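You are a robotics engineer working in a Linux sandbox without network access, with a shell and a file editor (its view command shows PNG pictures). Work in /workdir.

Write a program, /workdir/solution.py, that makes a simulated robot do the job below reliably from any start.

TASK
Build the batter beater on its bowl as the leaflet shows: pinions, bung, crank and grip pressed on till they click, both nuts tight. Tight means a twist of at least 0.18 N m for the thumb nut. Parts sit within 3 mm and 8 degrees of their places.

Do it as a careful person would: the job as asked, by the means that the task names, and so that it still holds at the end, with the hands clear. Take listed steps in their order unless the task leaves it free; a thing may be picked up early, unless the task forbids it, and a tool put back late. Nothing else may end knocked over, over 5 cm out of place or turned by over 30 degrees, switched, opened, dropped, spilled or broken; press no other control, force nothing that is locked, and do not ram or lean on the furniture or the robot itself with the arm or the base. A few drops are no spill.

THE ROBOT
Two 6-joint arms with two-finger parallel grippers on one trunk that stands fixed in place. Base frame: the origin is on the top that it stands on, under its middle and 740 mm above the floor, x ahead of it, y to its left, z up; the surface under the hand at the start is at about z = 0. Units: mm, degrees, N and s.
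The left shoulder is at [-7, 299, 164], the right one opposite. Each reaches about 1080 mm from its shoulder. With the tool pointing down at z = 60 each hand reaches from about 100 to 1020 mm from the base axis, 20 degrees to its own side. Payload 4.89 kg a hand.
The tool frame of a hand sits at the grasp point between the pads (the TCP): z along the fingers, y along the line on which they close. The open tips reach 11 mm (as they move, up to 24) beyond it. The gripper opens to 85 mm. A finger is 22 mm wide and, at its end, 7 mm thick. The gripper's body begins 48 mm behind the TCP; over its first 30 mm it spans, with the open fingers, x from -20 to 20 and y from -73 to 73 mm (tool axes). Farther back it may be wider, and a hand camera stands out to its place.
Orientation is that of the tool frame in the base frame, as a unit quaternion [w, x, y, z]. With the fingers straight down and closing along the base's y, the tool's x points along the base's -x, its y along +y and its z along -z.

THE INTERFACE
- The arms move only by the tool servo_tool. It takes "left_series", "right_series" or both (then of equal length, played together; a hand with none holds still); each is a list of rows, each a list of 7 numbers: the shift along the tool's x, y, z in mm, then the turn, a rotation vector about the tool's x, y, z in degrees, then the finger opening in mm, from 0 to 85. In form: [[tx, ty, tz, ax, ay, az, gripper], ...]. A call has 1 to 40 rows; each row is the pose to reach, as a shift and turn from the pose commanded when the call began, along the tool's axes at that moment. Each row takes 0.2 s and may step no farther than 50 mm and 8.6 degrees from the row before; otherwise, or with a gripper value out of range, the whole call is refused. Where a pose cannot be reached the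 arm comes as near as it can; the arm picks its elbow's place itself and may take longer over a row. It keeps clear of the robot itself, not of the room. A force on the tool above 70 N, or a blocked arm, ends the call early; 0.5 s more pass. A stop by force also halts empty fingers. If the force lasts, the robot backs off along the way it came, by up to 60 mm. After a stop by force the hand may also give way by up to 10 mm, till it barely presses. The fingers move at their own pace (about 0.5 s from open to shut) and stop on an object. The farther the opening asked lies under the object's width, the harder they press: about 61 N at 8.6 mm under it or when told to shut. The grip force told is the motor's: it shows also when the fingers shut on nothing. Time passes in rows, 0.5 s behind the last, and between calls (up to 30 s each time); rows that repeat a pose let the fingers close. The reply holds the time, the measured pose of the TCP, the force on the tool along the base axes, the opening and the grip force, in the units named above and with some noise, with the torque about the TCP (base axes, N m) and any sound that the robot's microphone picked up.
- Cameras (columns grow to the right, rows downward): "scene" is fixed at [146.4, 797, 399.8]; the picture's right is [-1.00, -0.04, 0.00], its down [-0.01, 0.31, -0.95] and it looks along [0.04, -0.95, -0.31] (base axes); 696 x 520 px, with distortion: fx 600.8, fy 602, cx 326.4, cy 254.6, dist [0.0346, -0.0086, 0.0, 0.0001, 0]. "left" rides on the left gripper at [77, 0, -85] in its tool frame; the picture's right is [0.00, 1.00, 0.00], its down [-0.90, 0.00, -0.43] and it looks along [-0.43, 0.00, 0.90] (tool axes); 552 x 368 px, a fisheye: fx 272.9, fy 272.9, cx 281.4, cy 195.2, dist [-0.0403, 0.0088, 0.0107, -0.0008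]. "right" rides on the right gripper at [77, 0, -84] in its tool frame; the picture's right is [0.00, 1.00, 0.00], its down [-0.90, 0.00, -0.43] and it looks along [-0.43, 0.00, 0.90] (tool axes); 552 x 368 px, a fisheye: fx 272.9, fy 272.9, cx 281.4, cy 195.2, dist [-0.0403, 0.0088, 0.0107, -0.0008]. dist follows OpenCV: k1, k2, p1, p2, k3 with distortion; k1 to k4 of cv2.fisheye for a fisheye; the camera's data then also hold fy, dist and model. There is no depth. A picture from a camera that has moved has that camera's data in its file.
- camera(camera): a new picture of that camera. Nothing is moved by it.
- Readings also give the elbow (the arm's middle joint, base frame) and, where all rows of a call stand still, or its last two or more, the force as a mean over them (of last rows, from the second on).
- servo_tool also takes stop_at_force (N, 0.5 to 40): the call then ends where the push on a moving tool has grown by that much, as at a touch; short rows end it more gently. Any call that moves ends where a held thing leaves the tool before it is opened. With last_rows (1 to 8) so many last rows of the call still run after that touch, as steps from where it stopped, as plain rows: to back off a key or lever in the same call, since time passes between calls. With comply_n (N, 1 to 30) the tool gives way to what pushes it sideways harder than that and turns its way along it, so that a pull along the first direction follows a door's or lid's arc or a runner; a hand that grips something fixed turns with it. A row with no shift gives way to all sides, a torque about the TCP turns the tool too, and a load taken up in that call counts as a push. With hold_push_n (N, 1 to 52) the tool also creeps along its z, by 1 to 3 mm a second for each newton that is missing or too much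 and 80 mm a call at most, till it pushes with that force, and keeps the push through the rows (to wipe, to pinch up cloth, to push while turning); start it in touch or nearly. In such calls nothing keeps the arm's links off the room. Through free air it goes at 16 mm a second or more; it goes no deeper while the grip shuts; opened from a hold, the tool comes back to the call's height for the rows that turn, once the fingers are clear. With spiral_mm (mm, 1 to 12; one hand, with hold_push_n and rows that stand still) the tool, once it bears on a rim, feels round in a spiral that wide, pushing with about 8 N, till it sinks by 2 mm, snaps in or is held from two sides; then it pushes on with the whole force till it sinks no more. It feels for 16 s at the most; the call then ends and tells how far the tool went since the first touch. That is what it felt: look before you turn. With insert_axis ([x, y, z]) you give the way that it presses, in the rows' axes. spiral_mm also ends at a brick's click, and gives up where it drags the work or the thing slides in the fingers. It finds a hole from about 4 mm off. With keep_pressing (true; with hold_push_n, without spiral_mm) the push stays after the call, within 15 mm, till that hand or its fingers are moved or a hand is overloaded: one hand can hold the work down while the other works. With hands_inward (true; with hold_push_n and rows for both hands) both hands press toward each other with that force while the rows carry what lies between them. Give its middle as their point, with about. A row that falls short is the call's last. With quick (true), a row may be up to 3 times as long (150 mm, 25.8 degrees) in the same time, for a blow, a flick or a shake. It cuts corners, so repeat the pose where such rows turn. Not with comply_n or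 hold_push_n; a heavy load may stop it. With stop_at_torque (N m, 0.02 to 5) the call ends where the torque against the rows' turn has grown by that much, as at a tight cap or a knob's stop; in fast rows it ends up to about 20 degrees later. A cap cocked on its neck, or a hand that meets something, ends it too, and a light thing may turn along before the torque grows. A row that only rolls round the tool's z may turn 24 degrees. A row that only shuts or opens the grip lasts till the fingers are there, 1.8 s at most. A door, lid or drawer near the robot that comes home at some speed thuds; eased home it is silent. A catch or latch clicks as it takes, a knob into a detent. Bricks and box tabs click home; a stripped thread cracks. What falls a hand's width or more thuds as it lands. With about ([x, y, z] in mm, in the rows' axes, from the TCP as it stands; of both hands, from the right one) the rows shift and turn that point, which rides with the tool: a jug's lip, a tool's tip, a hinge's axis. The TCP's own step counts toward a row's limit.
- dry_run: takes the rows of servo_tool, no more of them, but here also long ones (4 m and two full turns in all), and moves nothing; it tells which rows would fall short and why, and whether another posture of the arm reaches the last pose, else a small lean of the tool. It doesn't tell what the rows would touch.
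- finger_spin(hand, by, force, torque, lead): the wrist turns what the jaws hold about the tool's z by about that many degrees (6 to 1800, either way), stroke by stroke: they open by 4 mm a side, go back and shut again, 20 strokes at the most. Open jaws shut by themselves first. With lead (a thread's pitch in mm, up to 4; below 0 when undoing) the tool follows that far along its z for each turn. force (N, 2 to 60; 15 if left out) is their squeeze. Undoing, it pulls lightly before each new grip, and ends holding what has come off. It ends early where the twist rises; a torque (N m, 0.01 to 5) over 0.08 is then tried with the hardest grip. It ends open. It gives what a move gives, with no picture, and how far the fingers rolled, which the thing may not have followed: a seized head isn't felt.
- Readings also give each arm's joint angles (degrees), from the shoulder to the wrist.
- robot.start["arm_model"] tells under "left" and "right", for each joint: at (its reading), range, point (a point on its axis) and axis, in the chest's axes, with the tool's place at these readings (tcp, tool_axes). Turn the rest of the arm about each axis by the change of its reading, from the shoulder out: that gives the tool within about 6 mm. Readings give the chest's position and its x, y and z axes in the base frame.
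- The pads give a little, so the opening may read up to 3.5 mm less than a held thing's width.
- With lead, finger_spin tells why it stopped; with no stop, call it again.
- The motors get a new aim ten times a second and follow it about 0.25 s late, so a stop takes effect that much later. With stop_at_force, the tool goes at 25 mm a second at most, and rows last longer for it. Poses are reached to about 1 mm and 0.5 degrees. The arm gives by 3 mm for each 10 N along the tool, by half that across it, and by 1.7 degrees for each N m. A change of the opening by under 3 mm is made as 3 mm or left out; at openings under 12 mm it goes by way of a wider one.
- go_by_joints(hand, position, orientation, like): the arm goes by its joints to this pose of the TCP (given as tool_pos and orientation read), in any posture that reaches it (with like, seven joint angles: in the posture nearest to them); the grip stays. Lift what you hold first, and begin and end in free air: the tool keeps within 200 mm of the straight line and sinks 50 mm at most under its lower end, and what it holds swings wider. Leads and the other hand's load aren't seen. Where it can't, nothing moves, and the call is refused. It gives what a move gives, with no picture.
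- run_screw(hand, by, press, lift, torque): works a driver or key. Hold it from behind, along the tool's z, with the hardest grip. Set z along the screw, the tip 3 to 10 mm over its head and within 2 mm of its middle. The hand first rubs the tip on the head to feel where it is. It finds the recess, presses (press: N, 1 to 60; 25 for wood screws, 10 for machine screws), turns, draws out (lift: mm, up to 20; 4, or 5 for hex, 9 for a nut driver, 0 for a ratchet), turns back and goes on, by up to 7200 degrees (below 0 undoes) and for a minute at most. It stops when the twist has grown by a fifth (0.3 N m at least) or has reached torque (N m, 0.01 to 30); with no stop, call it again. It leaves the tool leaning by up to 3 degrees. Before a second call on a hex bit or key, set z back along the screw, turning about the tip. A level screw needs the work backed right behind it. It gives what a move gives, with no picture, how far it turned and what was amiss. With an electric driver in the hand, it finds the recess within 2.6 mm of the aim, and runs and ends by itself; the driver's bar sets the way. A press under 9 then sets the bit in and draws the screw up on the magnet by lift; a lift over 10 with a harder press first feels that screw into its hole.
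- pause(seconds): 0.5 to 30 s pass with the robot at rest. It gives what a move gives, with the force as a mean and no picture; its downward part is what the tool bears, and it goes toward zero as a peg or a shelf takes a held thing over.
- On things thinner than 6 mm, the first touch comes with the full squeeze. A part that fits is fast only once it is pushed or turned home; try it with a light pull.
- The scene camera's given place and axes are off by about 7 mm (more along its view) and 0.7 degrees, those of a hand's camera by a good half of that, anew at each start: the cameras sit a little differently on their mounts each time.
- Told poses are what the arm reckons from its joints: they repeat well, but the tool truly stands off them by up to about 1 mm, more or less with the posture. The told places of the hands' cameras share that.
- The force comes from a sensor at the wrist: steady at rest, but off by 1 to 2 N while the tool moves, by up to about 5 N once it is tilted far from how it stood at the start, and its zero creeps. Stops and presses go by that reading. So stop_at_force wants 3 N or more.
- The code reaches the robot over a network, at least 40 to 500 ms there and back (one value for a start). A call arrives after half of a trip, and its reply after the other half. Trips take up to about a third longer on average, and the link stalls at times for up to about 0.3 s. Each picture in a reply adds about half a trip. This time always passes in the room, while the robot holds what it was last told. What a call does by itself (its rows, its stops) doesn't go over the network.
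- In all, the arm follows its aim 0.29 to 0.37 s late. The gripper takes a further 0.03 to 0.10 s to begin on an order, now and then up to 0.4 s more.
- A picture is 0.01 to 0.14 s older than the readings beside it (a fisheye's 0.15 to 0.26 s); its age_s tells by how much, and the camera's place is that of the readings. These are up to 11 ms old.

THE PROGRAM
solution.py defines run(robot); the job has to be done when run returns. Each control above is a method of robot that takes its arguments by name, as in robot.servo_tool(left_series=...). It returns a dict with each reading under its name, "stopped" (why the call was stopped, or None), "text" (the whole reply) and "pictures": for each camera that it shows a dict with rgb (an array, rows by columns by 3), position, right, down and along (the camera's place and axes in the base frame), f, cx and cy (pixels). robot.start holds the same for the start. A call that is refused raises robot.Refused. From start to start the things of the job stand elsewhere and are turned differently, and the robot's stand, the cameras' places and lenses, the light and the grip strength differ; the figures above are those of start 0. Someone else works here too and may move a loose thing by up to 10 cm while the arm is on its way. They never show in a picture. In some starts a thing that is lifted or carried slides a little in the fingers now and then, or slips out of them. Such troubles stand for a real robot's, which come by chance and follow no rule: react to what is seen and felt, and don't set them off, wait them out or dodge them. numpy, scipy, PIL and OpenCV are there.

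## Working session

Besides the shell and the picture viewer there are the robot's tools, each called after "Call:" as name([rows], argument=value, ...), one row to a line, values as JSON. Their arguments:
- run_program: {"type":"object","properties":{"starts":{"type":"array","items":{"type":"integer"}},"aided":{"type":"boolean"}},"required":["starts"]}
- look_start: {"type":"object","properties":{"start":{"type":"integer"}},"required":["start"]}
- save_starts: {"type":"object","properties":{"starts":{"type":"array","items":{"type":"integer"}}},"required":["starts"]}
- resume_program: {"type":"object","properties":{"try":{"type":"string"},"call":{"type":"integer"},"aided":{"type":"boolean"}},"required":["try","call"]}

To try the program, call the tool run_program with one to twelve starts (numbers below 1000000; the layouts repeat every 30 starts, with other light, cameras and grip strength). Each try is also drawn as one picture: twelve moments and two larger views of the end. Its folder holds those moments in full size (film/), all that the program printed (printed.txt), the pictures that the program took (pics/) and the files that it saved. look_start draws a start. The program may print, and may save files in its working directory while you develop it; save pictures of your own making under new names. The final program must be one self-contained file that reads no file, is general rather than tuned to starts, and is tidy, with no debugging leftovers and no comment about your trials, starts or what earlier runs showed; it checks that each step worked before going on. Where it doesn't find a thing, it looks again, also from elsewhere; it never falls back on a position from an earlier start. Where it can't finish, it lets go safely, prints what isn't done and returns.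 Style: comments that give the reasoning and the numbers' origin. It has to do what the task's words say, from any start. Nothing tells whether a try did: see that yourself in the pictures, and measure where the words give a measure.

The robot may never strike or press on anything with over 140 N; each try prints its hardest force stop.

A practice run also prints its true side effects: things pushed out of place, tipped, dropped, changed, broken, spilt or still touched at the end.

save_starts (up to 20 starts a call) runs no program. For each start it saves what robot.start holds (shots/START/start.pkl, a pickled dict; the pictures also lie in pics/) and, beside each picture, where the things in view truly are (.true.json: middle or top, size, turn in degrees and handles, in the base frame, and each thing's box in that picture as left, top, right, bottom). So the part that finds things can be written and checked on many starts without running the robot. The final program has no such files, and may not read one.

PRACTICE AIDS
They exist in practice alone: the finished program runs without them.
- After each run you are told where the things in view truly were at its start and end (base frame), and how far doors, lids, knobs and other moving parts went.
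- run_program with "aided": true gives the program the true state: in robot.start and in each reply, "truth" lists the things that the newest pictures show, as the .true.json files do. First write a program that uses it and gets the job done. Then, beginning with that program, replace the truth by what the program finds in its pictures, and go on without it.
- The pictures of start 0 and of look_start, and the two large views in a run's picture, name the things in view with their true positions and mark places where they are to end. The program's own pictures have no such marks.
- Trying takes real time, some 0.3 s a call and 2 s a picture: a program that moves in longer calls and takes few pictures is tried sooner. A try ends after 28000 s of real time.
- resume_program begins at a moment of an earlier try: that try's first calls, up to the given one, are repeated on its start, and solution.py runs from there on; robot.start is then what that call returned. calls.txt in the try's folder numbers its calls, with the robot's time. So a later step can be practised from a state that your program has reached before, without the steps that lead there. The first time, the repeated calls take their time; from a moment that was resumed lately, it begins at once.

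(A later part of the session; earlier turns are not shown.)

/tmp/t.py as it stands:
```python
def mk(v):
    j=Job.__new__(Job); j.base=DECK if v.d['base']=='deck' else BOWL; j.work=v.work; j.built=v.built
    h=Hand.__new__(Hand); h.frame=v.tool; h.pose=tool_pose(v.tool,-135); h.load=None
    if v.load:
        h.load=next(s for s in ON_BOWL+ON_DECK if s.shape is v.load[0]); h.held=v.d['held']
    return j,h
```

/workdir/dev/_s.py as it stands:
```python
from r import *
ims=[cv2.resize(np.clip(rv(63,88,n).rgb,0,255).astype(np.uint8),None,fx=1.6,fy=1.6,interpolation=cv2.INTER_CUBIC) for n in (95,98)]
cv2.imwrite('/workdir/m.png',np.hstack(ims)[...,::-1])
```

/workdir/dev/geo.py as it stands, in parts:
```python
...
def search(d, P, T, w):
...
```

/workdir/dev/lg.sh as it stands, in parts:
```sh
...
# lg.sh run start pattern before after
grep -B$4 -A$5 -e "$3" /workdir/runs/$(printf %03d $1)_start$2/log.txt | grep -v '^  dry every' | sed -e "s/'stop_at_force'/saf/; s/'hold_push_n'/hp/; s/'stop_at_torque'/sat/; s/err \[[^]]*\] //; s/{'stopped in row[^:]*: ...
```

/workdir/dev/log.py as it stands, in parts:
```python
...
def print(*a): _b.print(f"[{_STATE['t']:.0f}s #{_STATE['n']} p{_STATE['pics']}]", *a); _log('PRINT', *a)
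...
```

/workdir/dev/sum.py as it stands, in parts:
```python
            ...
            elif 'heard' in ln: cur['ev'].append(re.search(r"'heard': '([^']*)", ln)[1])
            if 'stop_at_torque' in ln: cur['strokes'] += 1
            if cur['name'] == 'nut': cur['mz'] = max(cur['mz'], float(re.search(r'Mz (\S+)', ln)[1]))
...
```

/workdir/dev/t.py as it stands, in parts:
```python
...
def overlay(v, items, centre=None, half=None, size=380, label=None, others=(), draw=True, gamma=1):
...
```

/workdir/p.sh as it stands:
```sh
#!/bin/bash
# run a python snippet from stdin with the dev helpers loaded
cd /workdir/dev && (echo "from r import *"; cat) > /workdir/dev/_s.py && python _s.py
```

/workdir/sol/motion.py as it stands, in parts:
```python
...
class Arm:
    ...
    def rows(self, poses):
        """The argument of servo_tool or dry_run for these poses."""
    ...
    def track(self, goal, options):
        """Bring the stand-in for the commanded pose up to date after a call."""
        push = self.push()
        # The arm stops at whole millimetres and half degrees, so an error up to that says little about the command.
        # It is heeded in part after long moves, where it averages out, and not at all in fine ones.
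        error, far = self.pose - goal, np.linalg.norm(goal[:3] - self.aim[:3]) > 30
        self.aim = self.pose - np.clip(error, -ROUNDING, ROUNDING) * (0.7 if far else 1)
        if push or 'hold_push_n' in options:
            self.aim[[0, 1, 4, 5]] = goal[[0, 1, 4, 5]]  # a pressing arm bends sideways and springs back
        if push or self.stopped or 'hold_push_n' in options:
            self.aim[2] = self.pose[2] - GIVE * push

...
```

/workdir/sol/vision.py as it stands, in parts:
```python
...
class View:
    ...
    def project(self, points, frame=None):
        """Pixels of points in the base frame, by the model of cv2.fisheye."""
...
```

```bash
cd /workdir && python - <<'E'
import glob,re
for d in sorted(glob.glob('runs/063_start*'))+sorted(glob.glob('runs/060_start*'))[:6]:
    on=False; n=0
    for ln in open(d+'/log.txt'):
        if ln.startswith('-- wring'): on=True; rows=[]
        elif ln.startswith('* wrung'):
            on=False; n+=1
            r=rows[2:-1]
            print(d[5:], 'xy',rows[0][0][:2], 'z', rows[1][0][2], r[0][0][2], 'gap',r[0][3], 'Mz',[x[2] for x in r], 'Fy',[round(x[1][1]) for x in r][:5], 'dy',round(r[-1][0][1]-rows[0][0][1],1), ln.split()[-1])
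        elif on and ln.startswith('  l '):
            p=eval(re.search(r'#\d+ (\[[^]]*\])',ln)[1]); F=eval(re.search(r'F (\[[^]]*\])',ln)[1]); rows.append((p,F,float(re.search(r'Mz (\S+)',ln)[1]),float(re.search(r'gap (\S+)',ln)[1])))
E
```

```text
063_start86 xy [232.7, -10.3] z 167.4 167.2 gap 11.9 Mz [-0.04, 0.05, 0.14, 0.22, 0.23, 0.23, 0.27, 0.28, 0.27, 0.27, 0.27] Fy [8, 10, 7, 6, 6] dy -3.3 True
063_start86 xy [144.3, -15.9] z 167.3 167.1 gap 11.9 Mz [0.07, 0.19, 0.25, 0.29, 0.32] Fy [9, 10, 10, 8, 7] dy -0.9 True
063_start87 xy [215.9, -1.0] z 167.3 167.2 gap 12.0 Mz [-0.08, 0.04, 0.14, 0.19, 0.21, 0.25, 0.26, 0.27, 0.27, 0.25, 0.25] Fy [8, 8, 6, 7, 5] dy -3.3 True
063_start87 xy [127.1, -5.1] z 167.3 167.1 gap 12.0 Mz [0.07, 0.11, 0.18, 0.23, 0.28, 0.29] Fy [9, 7, 9, 7, 8] dy -1.1 True
063_start89 xy [213.2, -36.9] z 167.3 167.1 gap 12.3 Mz [-0.02, 0.11, 0.18, 0.23, 0.25, 0.28, 0.29] Fy [9, 8, 8, 7, 7] dy -2.2 True
063_start89 xy [123.9, -23.6] z 167.2 167.1 gap 12.1 Mz [0.07, 0.26, 0.29, 0.31] Fy [10, 10, 11, 8] dy -0.8 True
063_start91 xy [219.5, -27.7] z 167.7 167.6 gap 11.5 Mz [-0.03, 0.05, 0.17, 0.19, 0.22, 0.23, 0.25, 0.27, 0.26, 0.28, 0.29] Fy [8, 9, 7, 6, 4] dy -4.4 True
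063_start91 xy [130.1, -26.5] z 167.6 167.4 gap 12.9 Mz [0.04, 0.19, 0.26, 0.3, 0.28] Fy [10, 10, 8, 8, 8] dy -1.0 True
063_start92 xy [212.5, -18.8] z 167.2 167.2 gap 12.0 Mz [-0.02, 0.16, 0.14, 0.22, 0.23, 0.25, 0.29, 0.31] Fy [7, 6, 5, 6, 4] dy -2.9 True
063_start92 xy [122.3, -24.6] z 167.1 166.9 gap 12.0 Mz [0.09, 0.15, 0.17, 0.24, 0.28, 0.33] Fy [9, 9, 9, 6, 7] dy -1.0 True
063_start93 xy [202.0, -32.3] z 167.0 166.9 gap 12.9 Mz [-0.02, 0.08, 0.18, 0.19, 0.23, 0.22, 0.26, 0.3, 0.29] Fy [9, 8, 7, 7, 7] dy -3.3 True
063_start93 xy [117.9, -1.6] z 166.8 162.9 gap 15.6 Mz [0.1, 0.25, 0.2, 0.13, -0.04, 0.02, 0.0, -0.07, 0.08, 0.1, -0.03] Fy [2, 7, 8, 5, -3] dy -2.9 False
063_start93 xy [117.8, -2.2] z 166.7 165.9 gap 12.2 Mz [0.05, 0.1, 0.13, 0.11, 0.08, 0.02, 0.1, 0.05, 0.14, 0.09, 0.11] Fy [10, 8, 7, 4, 4] dy -4.4 False
063_start93 xy [117.8, -1.8] z 166.9 166.1 gap 11.9 Mz [0.07, 0.13, 0.12, 0.08, 0.1, 0.06, 0.04, 0.09, 0.12, 0.06, 0.13] Fy [10, 7, 6, 6, 4] dy -4.3 False
063_start93 xy [117.7, -1.9] z 166.7 165.9 gap 12.2 Mz [0.04, 0.12, 0.1, 0.11, 0.08, 0.07, 0.1, 0.11, 0.12, 0.11, 0.12] Fy [10, 8, 7, 4, 0] dy -4.1 False
063_start93 xy [118.1, -1.9] z 166.7 165.9 gap 12.2 Mz [0.06, 0.12, 0.11, 0.12, 0.07, 0.14, 0.18, 0.13, 0.12, 0.18, 0.19] Fy [10, 9, 7, 4, 4] dy -3.8 False
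063_start93 xy [117.9, -1.6] z 166.8 166.1 gap 12.2 Mz [0.06, 0.09, 0.13, 0.13, 0.13, 0.14, 0.14, 0.15, 0.17, 0.21, 0.22] Fy [10, 7, 7, 4, 3] dy -4.4 False
063_start93 xy [118.4, -2.3] z 166.7 166.2 gap 12.2 Mz [0.06, 0.13, 0.12, 0.11, 0.07, 0.08, 0.13, 0.15, 0.14, 0.17, 0.2] Fy [10, 9, 5, 4, 4] dy -4.1 False
063_start93 xy [119.3, 4.7] z 166.8 165.8 gap 12.9 Mz [0.04, 0.08, 0.13, 0.13, 0.1, 0.08, 0.08, 0.11, 0.12, 0.12, 0.13] Fy [10, 8, 7, 6, 4] dy -3.5 False
063_start93 xy [119.5, 4.6] z 167.0 166.2 gap 11.6 Mz [0.07, 0.15, 0.14, 0.11, 0.1, 0.07, 0.07, 0.08, 0.12, 0.1, 0.19] Fy [10, 10, 6, 5, 4] dy -3.6 False
063_start93 xy [119.8, 3.9] z 167.1 166.0 gap 12.2 Mz [0.04, 0.12, 0.12, 0.02, 0.14, 0.12, 0.15, 0.09, 0.08, 0.11, 0.14] Fy [10, 12, 9, 8, 7] dy -3.3 False
063_start93 xy [119.0, 4.5] z 166.5 166.3 gap 10.5 Mz [0.01, 0.13, 0.11, 0.12, 0.12, 0.13, 0.13, 0.06, 0.07, 0.08, 0.12] Fy [11, 6, 4, 4, 4] dy -3.2 False
063_start93 xy [119.1, 4.3] z 166.3 164.9 gap 14.3 Mz [-0.01, 0.14, 0.15, 0.14, 0.07, -0.06, -0.06, 0.02, 0.02, 0.11, 0.03] Fy [8, 8, 7, 4, -1] dy -3.4 False
063_start93 xy [119.0, 3.6] z 166.8 166.2 gap 12.2 Mz [0.01, 0.08, 0.07, 0.11, 0.06, 0.07, 0.1, 0.03, 0.09, 0.14, 0.12] Fy [11, 8, 8, 5, 5] dy -3.5 False
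063_start93 xy [119.5, 4.6] z 166.8 166.0 gap 12.2 Mz [0.02, 0.1, 0.15, 0.12, 0.13, 0.17, 0.06, 0.13, 0.15, 0.15, 0.13] Fy [12, 9, 9, 9, 4] dy -1.6 False
063_start93 xy [120.0, 4.0] z 166.8 166.2 gap 10.9 Mz [-0.03, 0.07, 0.11, 0.11, 0.15, 0.17, 0.13, 0.15, 0.16, 0.2, 0.17] Fy [10, 10, 9, 6, 4] dy -1.9 False
063_start93 xy [120.2, 3.9] z 166.8 166.1 gap 10.9 Mz [-0.05, 0.01, 0.05, 0.1, 0.12, 0.14, 0.13, 0.12, 0.14, 0.18, 0.22] Fy [3, 2, 12, 8, 7] dy -4.0 False
063_start93 xy [120.6, 3.6] z 166.7 165.5 gap 12.9 Mz [-0.06, 0.07, 0.12, 0.15, 0.15, 0.23, 0.28, 0.0, 0.12, 0.15, 0.21] Fy [10, 9, 9, 9, 9] dy -0.4 True
063_start94 xy [213.3, 38.5] z 167.4 167.1 gap 12.4 Mz [-0.03, 0.05, 0.12, 0.2, 0.19, 0.25, 0.24, 0.27, 0.3, 0.29] Fy [7, 8, 7, 7, 8] dy -2.9 True
063_start94 xy [123.9, 51.4] z 167.2 167.0 gap 12.4 Mz [0.04, 0.15, 0.17, 0.21, 0.27, 0.31, 0.3] Fy [11, 10, 10, 10, 7] dy -1.2 True
063_start95 xy [226.5, -7.3] z 167.3 167.2 gap 11.9 Mz [-0.03, 0.13, 0.14, 0.2, 0.27, 0.28, 0.28] Fy [6, 7, 6, 8, 6] dy -2.1 True
063_start95 xy [137.3, 4.6] z 167.2 167.0 gap 11.9 Mz [0.06, 0.21, 0.24, 0.31, 0.29] Fy [9, 9, 9, 7, 6] dy -1.5 True
060_start66 xy [220.2, -7.0] z 167.1 166.8 gap 12.7 Mz [-0.03, 0.08, 0.1, 0.14, 0.21, 0.27, 0.27, 0.27, 0.3, 0.27, 0.31] Fy [8, 7, 6, 6, 5] dy -3.3 True
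060_start66 xy [130.9, -1.0] z 167.1 166.9 gap 12.4 Mz [0.04, 0.2, 0.28, 0.32] Fy [9, 7, 7, 7] dy -0.9 True
060_start67 xy [213.5, -29.5] z 167.0 166.9 gap 12.0 Mz [-0.04, 0.08, 0.17, 0.17, 0.21, 0.26, 0.29, 0.24, 0.27, 0.28] Fy [7, 7, 6, 5, 6] dy -2.9 True
060_start67 xy [124.2, -24.1] z 167.1 166.9 gap 12.7 Mz [0.06, 0.17, 0.21, 0.26, 0.29, 0.28] Fy [8, 9, 9, 7, 6] dy -1.5 True
060_start68 xy [213.7, -14.2] z 167.0 166.9 gap 11.9 Mz [-0.04, 0.12, 0.16, 0.22, 0.19, 0.25, 0.31, 0.28] Fy [8, 6, 6, 7, 6] dy -2.1 True
060_start68 xy [123.4, -10.2] z 167.0 166.7 gap 13.0 Mz [0.04, 0.12, 0.17, 0.25, 0.25, 0.3, 0.28] Fy [9, 10, 10, 8, 8] dy -1.4 True
060_start69 xy [207.7, -14.1] z 167.2 167.2 gap 12.8 Mz [-0.07, 0.02, 0.06, 0.13, 0.16, 0.22, 0.26, 0.24, 0.26, 0.28, 0.23] Fy [8, 7, 6, 7, 6] dy -3.5 True
060_start69 xy [118.1, -3.3] z 167.4 167.2 gap 12.8 Mz [0.03, 0.08, 0.15, 0.2, 0.26, 0.27, 0.28, 0.32] Fy [9, 10, 9, 7, 7] dy -1.7 True
060_start70 xy [213.5, -34.4] z 167.2 167.1 gap 11.6 Mz [-0.03, 0.16, 0.19, 0.25, 0.2, 0.31, 0.34] Fy [6, 7, 6, 7, 6] dy -2.5 True
060_start70 xy [123.3, -36.3] z 167.3 167.1 gap 11.6 Mz [0.06, 0.23, 0.28, 0.32] Fy [10, 9, 10, 7] dy -0.8 True
060_start71 xy [215.6, -17.8] z 167.3 167.4 gap 12.5 Mz [-0.07, 0.04, 0.13, 0.17, 0.15, 0.19, 0.24, 0.22, 0.25, 0.25, 0.26] Fy [8, 9, 6, 6, 6] dy -3.9 True
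060_start71 xy [127.0, -11.5] z 167.3 167.1 gap 12.5 Mz [0.02, 0.14, 0.19, 0.22, 0.26, 0.28, 0.19, 0.25, 0.28] Fy [10, 10, 10, 8, 7] dy -2.7 True
```

```bash
cd /workdir && awk '/==== thumb nut/{c++} /==== crank/{exit} c>=4' runs/063_start93/log.txt | awk '/-- wring/{p=0;w++} /-- run_down/{p=1} p&&w>=2' | grep "stop_at\|STOP\|heard" | sed "s/'hold_push_n'/hp/; s/'stop_at_torque'/sT/; s/'stop_at_force'/sF/; s/err \[[^]]*\] //; s/'stopped in row [0-9]*'//; s/ grew by.*one//" | cut -c1-180
```

```text
  l 1234s #694 [117.6, -1.7, 156.8, -55.0, -0.0, 0.3] F [0.0, 1.0, -0.6] Mz 0.03 gap 33.7 0.0 {sF: 5}  
  l 1237s #696 [117.8, -2.0, 157.0, -56.7, -0.0, 0.3] F [-0.2, 0.8, 0.9] Mz -0.08 gap 24.8 63.0 {hp: 7, sT: 0.1} {: 'the torque'} STOP
  l 1267s #713 [117.8, -1.8, 156.3, -54.8, 0.2, 0.4] F [-0.1, 0.9, -0.5] Mz 0.0 gap 33.7 0.0 {sF: 5}  
  l 1270s #715 [117.9, -2.1, 156.3, -57.0, -0.0, 0.3] F [-0.3, -0.1, -0.3] Mz -0.11 gap 24.8 62.4 {hp: 7, sT: 0.1} {: 'the torque'} STOP
  l 1300s #732 [118.2, -2.0, 156.9, -54.9, -0.3, 0.3] F [-0.3, 0.7, -0.2] Mz 0.02 gap 33.7 0.1 {sF: 5}  
  l 1303s #734 [118.3, -2.2, 157.0, -57.4, -0.1, 0.2] F [0.3, -0.5, -0.1] Mz -0.05 gap 24.8 62.5 {hp: 7, sT: 0.1} {: 'the torque'} STOP
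  l 1332s #751 [117.9, -1.5, 156.7, -55.4, -0.2, 0.3] F [-0.4, 0.8, 0.3] Mz 0.01 gap 33.7 0.1 {sF: 5}  
  l 1336s #753 [118.1, -1.7, 156.8, -57.8, -0.0, 0.3] F [-0.4, 0.3, 1.2] Mz -0.17 gap 24.8 62.5 {hp: 7, sT: 0.1} {: 'the torque'} STOP
  l 1365s #770 [118.2, -1.5, 156.9, -55.0, -0.1, 0.1] F [-0.4, 1.0, -0.3] Mz 0.02 gap 33.3 0.1 {sF: 5}  
  l 1369s #772 [118.6, -2.2, 156.8, -60.6, -0.1, 0.1] F [-0.3, 0.6, 1.3] Mz -0.1 gap 24.8 63.3 {hp: 7, sT: 0.1} {: 'the torque'} STOP
  l 1398s #789 [118.4, -1.5, 160.0, -55.2, -0.0, 0.3] F [-0.4, 0.5, -0.4] Mz 0.01 gap 33.7 0.0 {sF: 5} {: 'force'} STOP
  l 1407s #793 [118.9, 5.0, 157.0, -55.0, -0.0, 0.3] F [-0.5, 0.7, -0.6] Mz 0.03 gap 33.7 0.1 {sF: 5}  
  l 1410s #795 [119.2, 4.5, 157.1, -57.9, -0.1, 0.1] F [-0.2, -0.7, 0.2] Mz -0.12 gap 25.5 62.5 {hp: 7, sT: 0.1} {: 'the torque'} STOP
  l 1440s #812 [118.8, 4.7, 155.9, -55.0, -0.2, 0.2] F [-0.1, 0.7, 0.3] Mz 0.02 gap 32.6 0.1 {sF: 5}  
  l 1443s #814 [119.8, 4.5, 156.3, -71.6, -0.2, 0.0] F [-0.1, -0.5, -0.6] Mz -0.14 gap 25.8 62.7 {hp: 7, sT: 0.1} {: 'the torque'} STOP
  l 1472s #831 [119.8, 5.0, 156.4, -55.0, -0.0, 0.0] F [-0.3, 0.5, -0.5] Mz 0.02 gap 33.3 0.0 {sF: 5}  
  l 1476s #833 [119.7, 4.0, 156.8, -71.3, 0.1, -0.1] F [0.0, 0.9, 0.2] Mz -0.13 gap 25.2 63.0 {hp: 7, sT: 0.1} {: 'the torque'} STOP
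  l 1506s #850 [118.9, 5.0, 156.5, -55.2, 0.2, -0.3] F [-0.5, 0.4, -0.2] Mz 0.01 gap 33.3 0.0 {sF: 5}  
  l 1509s #852 [119.1, 4.6, 156.7, -55.9, 0.3, -0.4] F [-0.7, -0.3, -0.3] Mz -0.11 gap 25.8 62.7 {hp: 7, sT: 0.1} {: 'the torque'} STOP
  l 1539s #869 [118.9, 5.0, 156.3, -55.1, -0.2, 0.0] F [0.0, 0.8, -0.3] Mz 0.02 gap 33.3 0.0 {sF: 5}  
  l 1542s #871 [119.2, 4.5, 156.8, -73.3, 0.2, -0.1] F [-1.2, 0.2, 0.8] Mz -0.16 gap 25.8 62.6 {hp: 7, sT: 0.1} {: 'the torque'} STOP
  l 1573s #888 [119.4, 4.7, 156.3, -55.0, -0.2, -0.4] F [-0.6, 0.4, -0.3] Mz 0.02 gap 32.6 0.0 {sF: 5}  
  l 1576s #890 [119.1, 3.8, 156.2, -70.0, 0.2, -0.3] F [-1.2, 1.6, 0.2] Mz -0.13 gap 24.8 62.9 {hp: 7, sT: 0.1} {: 'the torque'} STOP
  l 1606s #907 [119.6, 4.6, 156.0, -55.0, -0.0, -0.2] F [-0.4, 0.7, -0.1] Mz 0.01 gap 33.7 0.0 {sF: 5}  
  l 1609s #909 [119.6, 4.5, 155.9, -56.8, 0.2, -0.1] F [-0.8, 0.8, 0.1] Mz -0.12 gap 25.8 62.4 {hp: 7, sT: 0.1} {: 'the torque'} STOP
  l 1638s #926 [119.6, 4.8, 156.4, -55.1, 0.1, 0.1] F [-0.4, 0.6, -0.7] Mz 0.03 gap 33.7 0.1 {sF: 5}  
  l 1642s #928 [119.6, 3.6, 156.6, -61.5, 0.5, 0.1] F [-1.0, -0.7, -0.5] Mz -0.05 gap 25.8 62.8 {hp: 7, sT: 0.1} {: 'the torque'} STOP
  l 1670s #945 [119.6, 5.0, 156.5, -55.0, 0.3, 0.0] F [-0.4, 0.8, 0.0] Mz 0.01 gap 33.3 0.0 {sF: 5}  
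  l 1674s #947 [120.1, 4.2, 156.8, -61.8, 0.7, 0.2] F [-0.4, -0.6, -0.8] Mz -0.05 gap 25.5 63.1 {hp: 7, sT: 0.1} {: 'the torque'} STOP
  l 1703s #964 [119.7, 4.5, 156.1, -55.2, 0.2, -0.2] F [-0.5, 0.6, 0.2] Mz 0.02 gap 33.7 0.0 {sF: 5} {'stops so far': '1, the hardest at 70 N'} 
  l 1706s #966 [120.3, 3.3, 156.1, -62.4, 0.5, 0.0] F [-1.0, 1.2, 1.0] Mz -0.18 gap 24.8 63.0 {hp: 7, sT: 0.1} {'stops so far': '1, the hardest at 70 N', : 'the torque'} STOP
```

```bash
cd /workdir && sed -n 1,200p dev/t.py | grep -n "def " ; awk '/==== thumb nut/{c++} /-- run_down/{if(c>=4)exit} c>=4' runs/063_start93/log.txt | grep -n "pic\|^--\|^  l" | cut -c1-110 | tail -32; ./p.sh <<'E'
ims=[]
for n in (117,118,119,120,121):
    v=rv(63,93,n); ims.append(overlay(v,[],centre=v.project(np.array([93,-107,7.])),half=36,size=360,label=str(n),gamma=0.7))
for n in (122,123):
    v=rv(63,93,n); ims.append(tip(v,size=360,label=str(n),gamma=0.7))
v=rv(63,93,124); ims.append(overlay(v,[],centre=v.project(np.array([118,-2,142.])),half=40,size=360,label='124',gamma=0.7))
cv2.imwrite('/workdir/m.png',np.vstack([np.hstack(ims[:4]),np.hstack(ims[4:])]))
E
```

```text
9:def view(d, mount):
14:def six(T): return np.r_[T[:3, 3], Rotation.from_matrix(T[:3, :3]).as_rotvec(degrees=True)]
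15:def true(v, name): return [t for t in v.truth if name in t['name']]
16:def overlay(v, items, centre=None, half=None, size=380, label=None, others=(), draw=True, gamma=1):
32:def kit(s): return [(sh, rigid(x, y+(50 if s == 4 else 0), 10)) for sh, x, y in KIT]
33:def left20(s):
44:def left0():
2:  l 1016s #600 [140.2, -200.8, 215.2, -89.9, 0.1, -0.1] err [-0.1, 0.0, 0.2, 0.1, 0.1, -0.1] F [-0.6, 1.2, -
3:  pic p114 #601
4:  l 1017s #602 [40.1, -201.9, 215.4, -89.9, 0.2, -0.0] err [-0.2, -1.1, 0.4, 0.1, 0.2, -0.0] F [0.1, 0.4, -0
5:  pic p115 #603
6:  l 1019s #604 [85.8, -256.1, 215.2, -89.9, 0.2, -0.0] err [0.5, -0.3, 0.2, 0.1, 0.2, -0.0] F [-0.4, 1.3, -0
7:  pic p116 #605
9:-- inspect thumb nut p117 [93.0, -106.0, 7.0] t0
12:  l 1029s #607 [92.2, -106.5, 136.6, -58.3, 0.0, 0.2] err [-0.7, -0.2, -0.4, 0.2, 0.0, 0.2] F [-0.4, 1.0, -
13:  pic p117 #608
16:  l 1034s #610 [92.6, -106.2, 136.9, -134.8, 0.1, 0.2] err [-0.3, 0.1, -0.1, 0.2, 0.1, 0.2] F [-0.1, 0.6, -
17:  pic p118 #611
20:  l 1038s #613 [92.6, -106.8, 137.1, -211.3, 0.1, 0.1] err [-0.3, -0.5, 0.1, 0.2, 0.1, 0.1] F [-0.4, 0.6, 0
21:  pic p119 #614
23:-- take
27:  l 1047s #616 [92.7, -111.1, 97.5, -89.7, -10.1, 0.2] err [-0.3, -0.3, -0.1, 0.3, -0.1, 0.2] F [0.4, 0.4, 
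28:  pic p120 #617
29:  l 1052s #618 [92.8, -111.5, 27.5, -89.7, -10.1, 0.2] err [-0.5, -0.6, -0.1, 0.3, -0.1, 0.2] F [0.0, 0.4, 
30:  pic p121 #619
31:  l 1053s #620 [92.8, -111.5, 26.5, -89.7, -10.1, 0.2] err [-0.4, -0.1, 0.7, 0.3, -0.1, 0.2] F [-0.2, 0.6, 
32:  l 1055s #621 [92.9, -111.3, 50.8, -89.7, -10.1, 0.2] err [-0.3, 0.1, 0.0] F [0.3, 0.5, -1.1] Mz 0.02 gap 
33:-- approach
34:  l 1058s #622 [113.3, -6.7, 211.8, -108.4, -9.8, -0.1] err [-0.3, 0.7, -0.1, 0.1, 0.2, -0.1] F [-0.4, 0.4,
35:  pic p122 #623
38:  l 1063s #624 [116.4, -5.8, 169.8, -109.5, -9.9, -0.1] err [0.3, 0.1, 0.2, -0.1, 0.2, -0.1] F [0.3, 0.7, -
39:  pic p123 #625
42:-- insert
43:  l 1067s #626 [116.3, -5.7, 168.4, -109.5, -9.9, -0.1] err [0.2, 0.1, 0.1, 0.0, 0.1, -0.1] F [-0.2, 0.5, -
44:  lined [-46.   0.] miss [0.06 0.1 ] z 47.5
45:  l 1068s #627 [116.0, -5.9, 161.1, -109.5, -9.9, -0.1] err [-0.1, -0.1, 0.8] F [-0.6, 1.6, 3.1] Mz 0.04 ga
47:  l 1070s #628 [115.9, -5.6, 176.8, -109.5, -9.9, -0.1] err [-0.2, 0.2, 0.7] F [-0.3, 0.7, -0.9] Mz 0.0 gap
48:  l 1072s #629 [107.7, -29.0, 218.4, -109.5, 0.1, -0.2] err [-0.1, 0.4, 0.5, 0.0, 0.1, -0.2] F [-0.2, 0.9, 
49:  pic p124 #630
```

View /workdir/m.png

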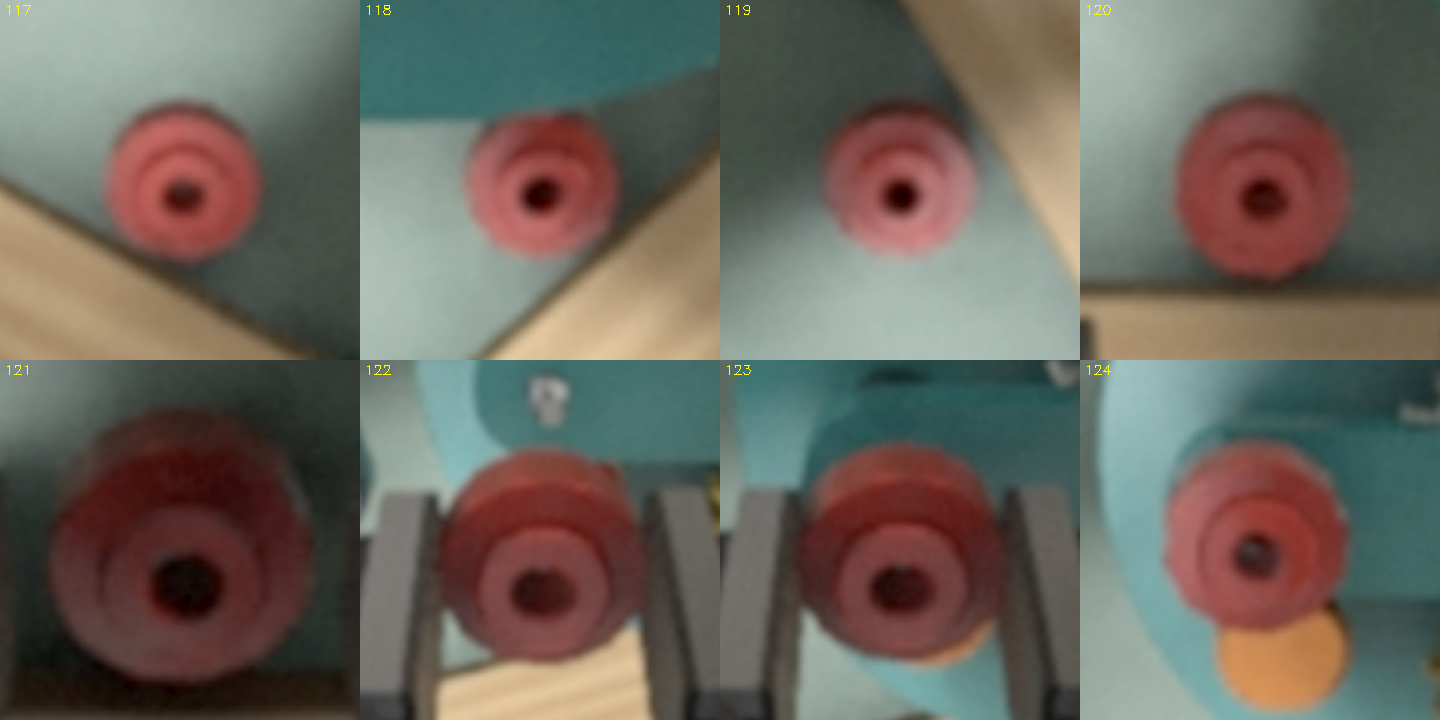

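```bash
cd /workdir && cat dev/idx.py; sed -n 1,31p dev/t.py; grep -n "^-- inspect\|^\* inspected" runs/*/log.txt | cut -c1-220 | sed 's/runs\///; s/\/log.txt//' | grep -A1 "inspect \(bush\|bung\|thumb\)" | grep -v "^--$" | tail -70
```

```text
"""index of logged pictures: (run, start, n, step, what follows it in the log)"""
import glob,re,os
def index(runs):
    out=[]
    for r in runs:
        for d in sorted(glob.glob(f'/workdir/runs/{r:03d}_start*')):
            s=int(d.split('start')[1]); L=open(d+'/log.txt').read().split('\n'); step=sec=None
            for i,ln in enumerate(L):
                if ln.startswith('===='): step=ln[5:].split(' t=')[0]
                if ln.startswith('--'): sec=ln[3:]; k=0
                m=re.match(r'  pic p(\d+)',ln)
                if m and step and os.path.exists(f'{d}/p{m[1]}.pkl'):
                    nxt=[]
                    for x in L[i+1:]:
                        if not x.startswith('*'): break
                        nxt.append(x)
                    out.append(dict(run=r,start=s,n=int(m[1]),step=step,sec=sec,k=k,nxt=nxt)); k+=1
    return out
"""offline test helpers"""
import sys, time; sys.path.insert(0, '/workdir/dev')
from vis import *
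import types
_m = types.ModuleType('solv'); sys.modules['solv'] = _m
exec(''.join(open(f'/workdir/sol/{n}.py').read() for n in ('head', 'motion', 'shapes', 'vision')), _m.__dict__)
globals().update({k: v for k, v in _m.__dict__.items() if not k.startswith('__')})
np.set_printoptions(precision=2, suppress=True, linewidth=200)
def view(d, mount):
    p, q = d['tool']; T = np.eye(4); T[:3, 3] = p
    T[:3, :3] = q if np.shape(q) == (3, 3) else Rotation.from_quat([*q[1:], q[0]]).as_matrix()
    v = View(d, mount, T, d.get('gap', 34)); t = d.get('truth'); v.truth = (t['things'] if isinstance(t, dict) else t) or []
    return v
def six(T): return np.r_[T[:3, 3], Rotation.from_matrix(T[:3, :3]).as_rotvec(degrees=True)]
def true(v, name): return [t for t in v.truth if name in t['name']]
def overlay(v, items, centre=None, half=None, size=380, label=None, others=(), draw=True, gamma=1):
    if centre is None:
        uv = v.project(apply(items[0][1], items[0][0].points)); centre = (uv.min(0)+uv.max(0))/2; half = half or (uv.max(0)-uv.min(0)).max()*0.6+3
    s = size/(2*half); M = np.array([[s, 0, size/2-s*centre[0]], [0, s, size/2-s*centre[1]]])
    im = cv2.warpAffine(np.ascontiguousarray(v.picture['rgb'][..., ::-1]), M, (size, size), flags=cv2.INTER_CUBIC)
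    if gamma != 1: im = (255*(im/255.)**gamma).astype(np.uint8)
    for sh, pose in items if draw else []:
        _, px, n = v.edges(sh, pose, others)
        if not len(px): continue
        for p, a in zip(px, v.agreement(px, n)):
            q = (M[:, :2] @ p+M[:, 2])*16; cv2.circle(im, (int(q[0]), int(q[1])), 18, (0, 255, 0) if a > 0.4 else (255, 0, 255), -1, cv2.LINE_AA, 4)
    if label: cv2.putText(im, label, (4, 14), 0, 0.45, (0, 255, 255), 1)
    return im
STARTS20 = (16, 9, 3, 4, 22, 25, 12, 17)
KIT = [(BUSH, 5, -164), (BUSH, 5, -230), (PINION, 63, -164), (PINION, 63, -230), (POST, 121, -164), (POST, 121, -230), (NUT, 5, -296), (NUT, 63, -296),
       (WASHER, 121, -296), (GEAR, 188, -168), (GRIP, 185, -238), (BUNG, 185, -298), (CRANK, 258, -180)]
045_start60:239:-- inspect bush p50 [22.0, -159.0, 17.0] t0
045_start60:252:* inspected p53 [22.0, -160.0, 17.0] t0 [([22.0, -159.0, 17.0], -30.0, 0), ([166.0, 21.0, 95.0], -87.0, 0)]
045_start60:277:-- inspect bush p58 [13.0, -227.0, 17.0] t0
045_start60:290:* inspected p61 [13.0, -227.0, 17.0] t0 [([13.0, -226.0, 17.0], -29.0, 0), ([166.0, 21.0, 95.0], -87.0, 0)]
045_start60:352:-- inspect bung p71 [170.0, -194.0, 19.0] t0
045_start60:365:* inspected p74 [171.0, -195.0, 19.0] t0 []
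045_start60:383:-- inspect bung p79 [170.0, -195.0, 19.0] t0
045_start60:396:* inspected p82 [170.0, -195.0, 19.0] t0 []
045_start60:414:-- inspect bung p87 [171.0, -194.0, 19.0] t0
045_start60:427:* inspected p90 [171.0, -195.0, 19.0] t0 []
045_start60:1248:-- inspect thumb nut p184 [64.0, -296.0, 17.0] t0
045_start60:1263:* inspected p186 [64.0, -296.0, 17.0] t0 [([57.0, -194.0, 17.0], 40.0, 180), ([63.0, -296.0, 17.0], -90.0, 0)]
045_start60:1335:-- inspect thumb nut p189 [64.0, -296.0, 17.0] t0
045_start60:1350:* inspected p191 [63.0, -296.0, 17.0] t0 [([57.0, -194.0, 17.0], 40.0, 180), ([63.0, -296.0, 17.0], -90.0, 0)]
045_start60:1424:-- inspect thumb nut p194 [64.0, -296.0, 17.0] t0
045_start60:1439:* inspected p196 [63.0, -296.0, 17.0] t0 [([57.0, -194.0, 17.0], 40.0, 180), ([63.0, -296.0, 17.0], -90.0, 0)]
045_start61:227:-- inspect bush p49 [58.0, -138.0, 17.0] t180
045_start61:240:* inspected p52 [59.0, -137.0, 20.0] t90 [([60.0, -138.0, 20.0], -64.0, 90), ([173.0, 6.0, 95.0], -89.0, 0)]
045_start61:289:-- inspect bush p54 [396.0, 166.0, 10.0] t90
045_start61:302:* inspected p56 [397.0, 167.0, 10.0] t90 [([397.0, 167.0, 10.0], -154.0, 90), ([173.0, 6.0, 95.0], -89.0, 0)]
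045_start61:322:-- inspect bush p58 [401.0, 162.0, 9.0] t15
045_start61:335:* inspected p60 [400.0, 159.0, 7.0] t0 [([400.0, 159.0, 7.0], 151.0, 0), ([173.0, 6.0, 95.0], -89.0, 0)]
045_start61:405:-- inspect bung p70 [184.0, -237.0, 19.0] t0
045_start61:418:* inspected p73 None []
045_start61:426:-- inspect bung p76 [220.0, -185.0, 22.0] t90
045_start61:439:* inspected p79 [219.0, -186.0, 22.0] t90 []
045_start61:524:-- inspect bung p83 [221.0, -185.0, 19.0] t0
045_start61:537:* inspected p86 [219.0, -186.0, 22.0] t90 []
045_start61:632:-- inspect bung p90 [221.0, -185.0, 19.0] t180
045_start61:645:* inspected p93 [219.0, -186.0, 22.0] t90 []
045_start61:1447:-- inspect thumb nut p200 [63.0, -295.0, 17.0] t0
045_start61:1461:* inspected p202 [63.0, -295.0, 17.0] t0 [([67.0, -187.0, 22.0], 144.0, 90), ([63.0, -295.0, 17.0], -90.0, 0)]
054_start60:9:-- inspect thumb nut p3 [57.0, -193.0, 17.0] t0
054_start60:22:* inspected p6 [58.0, -194.0, 17.0] t180 [([57.0, -194.0, 17.0], 40.0, 180), ([63.0, -296.0, 17.0], -90.0, 0)]
054_start60:129:-- inspect thumb nut p8 [400.0, 160.0, 7.0] t180
054_start60:142:* inspected p10 [400.0, 160.0, 7.0] t180 [([400.0, 160.0, 7.0], 10.0, 180), ([63.0, -296.0, 17.0], -90.0, 0)]
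054_start60:174:-- inspect thumb nut p12 [393.0, 160.0, 14.0] t105
054_start60:187:* inspected p14 [418.0, 157.0, 7.0] t0 [([418.0, 157.0, 7.0], -18.0, 0), ([63.0, -296.0, 17.0], -90.0, 0)]
056_start60:9:-- inspect bung p3 [170.0, -195.0, 19.0] t0
056_start60:22:* inspected p6 [171.0, -195.0, 19.0] t0 []
057_start61:9:-- inspect bung p3 [185.0, -237.0, 19.0] t0
057_start61:22:* inspected p6 None []
057_start61:30:-- inspect bung p9 [220.0, -186.0, 22.0] t90
057_start61:43:* inspected p12 [219.0, -187.0, 22.0] t90 []
057_start61:222:-- inspect bung p14 [340.0, 51.0, 12.0] t90
057_start61:235:* inspected p17 [340.0, 51.0, 12.0] t90 []
057_start61:266:-- inspect bung p19 [395.0, 152.0, 12.0] t90
057_start61:279:* inspected p21 [396.0, 152.0, 12.0] t90 []
057_start61:302:-- inspect bung p23 [399.0, 158.0, 11.0] t15
057_start61:315:* inspected p25 [400.0, 161.0, 9.0] t0 []
063_start89:236:-- inspect bush p52 [77.0, -128.0, 17.0] t0
063_start89:249:* inspected p55 [78.0, -128.0, 17.0] t180 []
063_start89:286:-- inspect bush p57 [400.0, 160.0, 7.0] t180
063_start89:299:* inspected p59 [400.0, 160.0, 7.0] t180 []
063_start89:325:-- inspect bush p61 [400.0, 300.0, 11.0] t105
063_start89:338:* inspected p63 [399.0, 297.0, 10.0] t90 []
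063_start89:358:-- inspect bush p65 [400.0, 160.0, 9.0] t15
063_start89:371:* inspected p67 [399.0, 157.0, 7.0] t0 []
063_start90:264:-- inspect bush p58 [39.0, -46.0, 7.0] t0
063_start90:278:* inspected p59 None []
063_start90:307:-- inspect bush p71 [193.0, -248.0, 17.0] t180
063_start90:320:* inspected p74 None []
063_start90:328:-- inspect bush p77 [190.0, 157.0, 17.0] t180
063_start90:341:* inspected p80 None []
063_start93:904:-- inspect thumb nut p117 [93.0, -106.0, 7.0] t0
063_start93:917:* inspected p120 [93.0, -107.0, 7.0] t0 []
```

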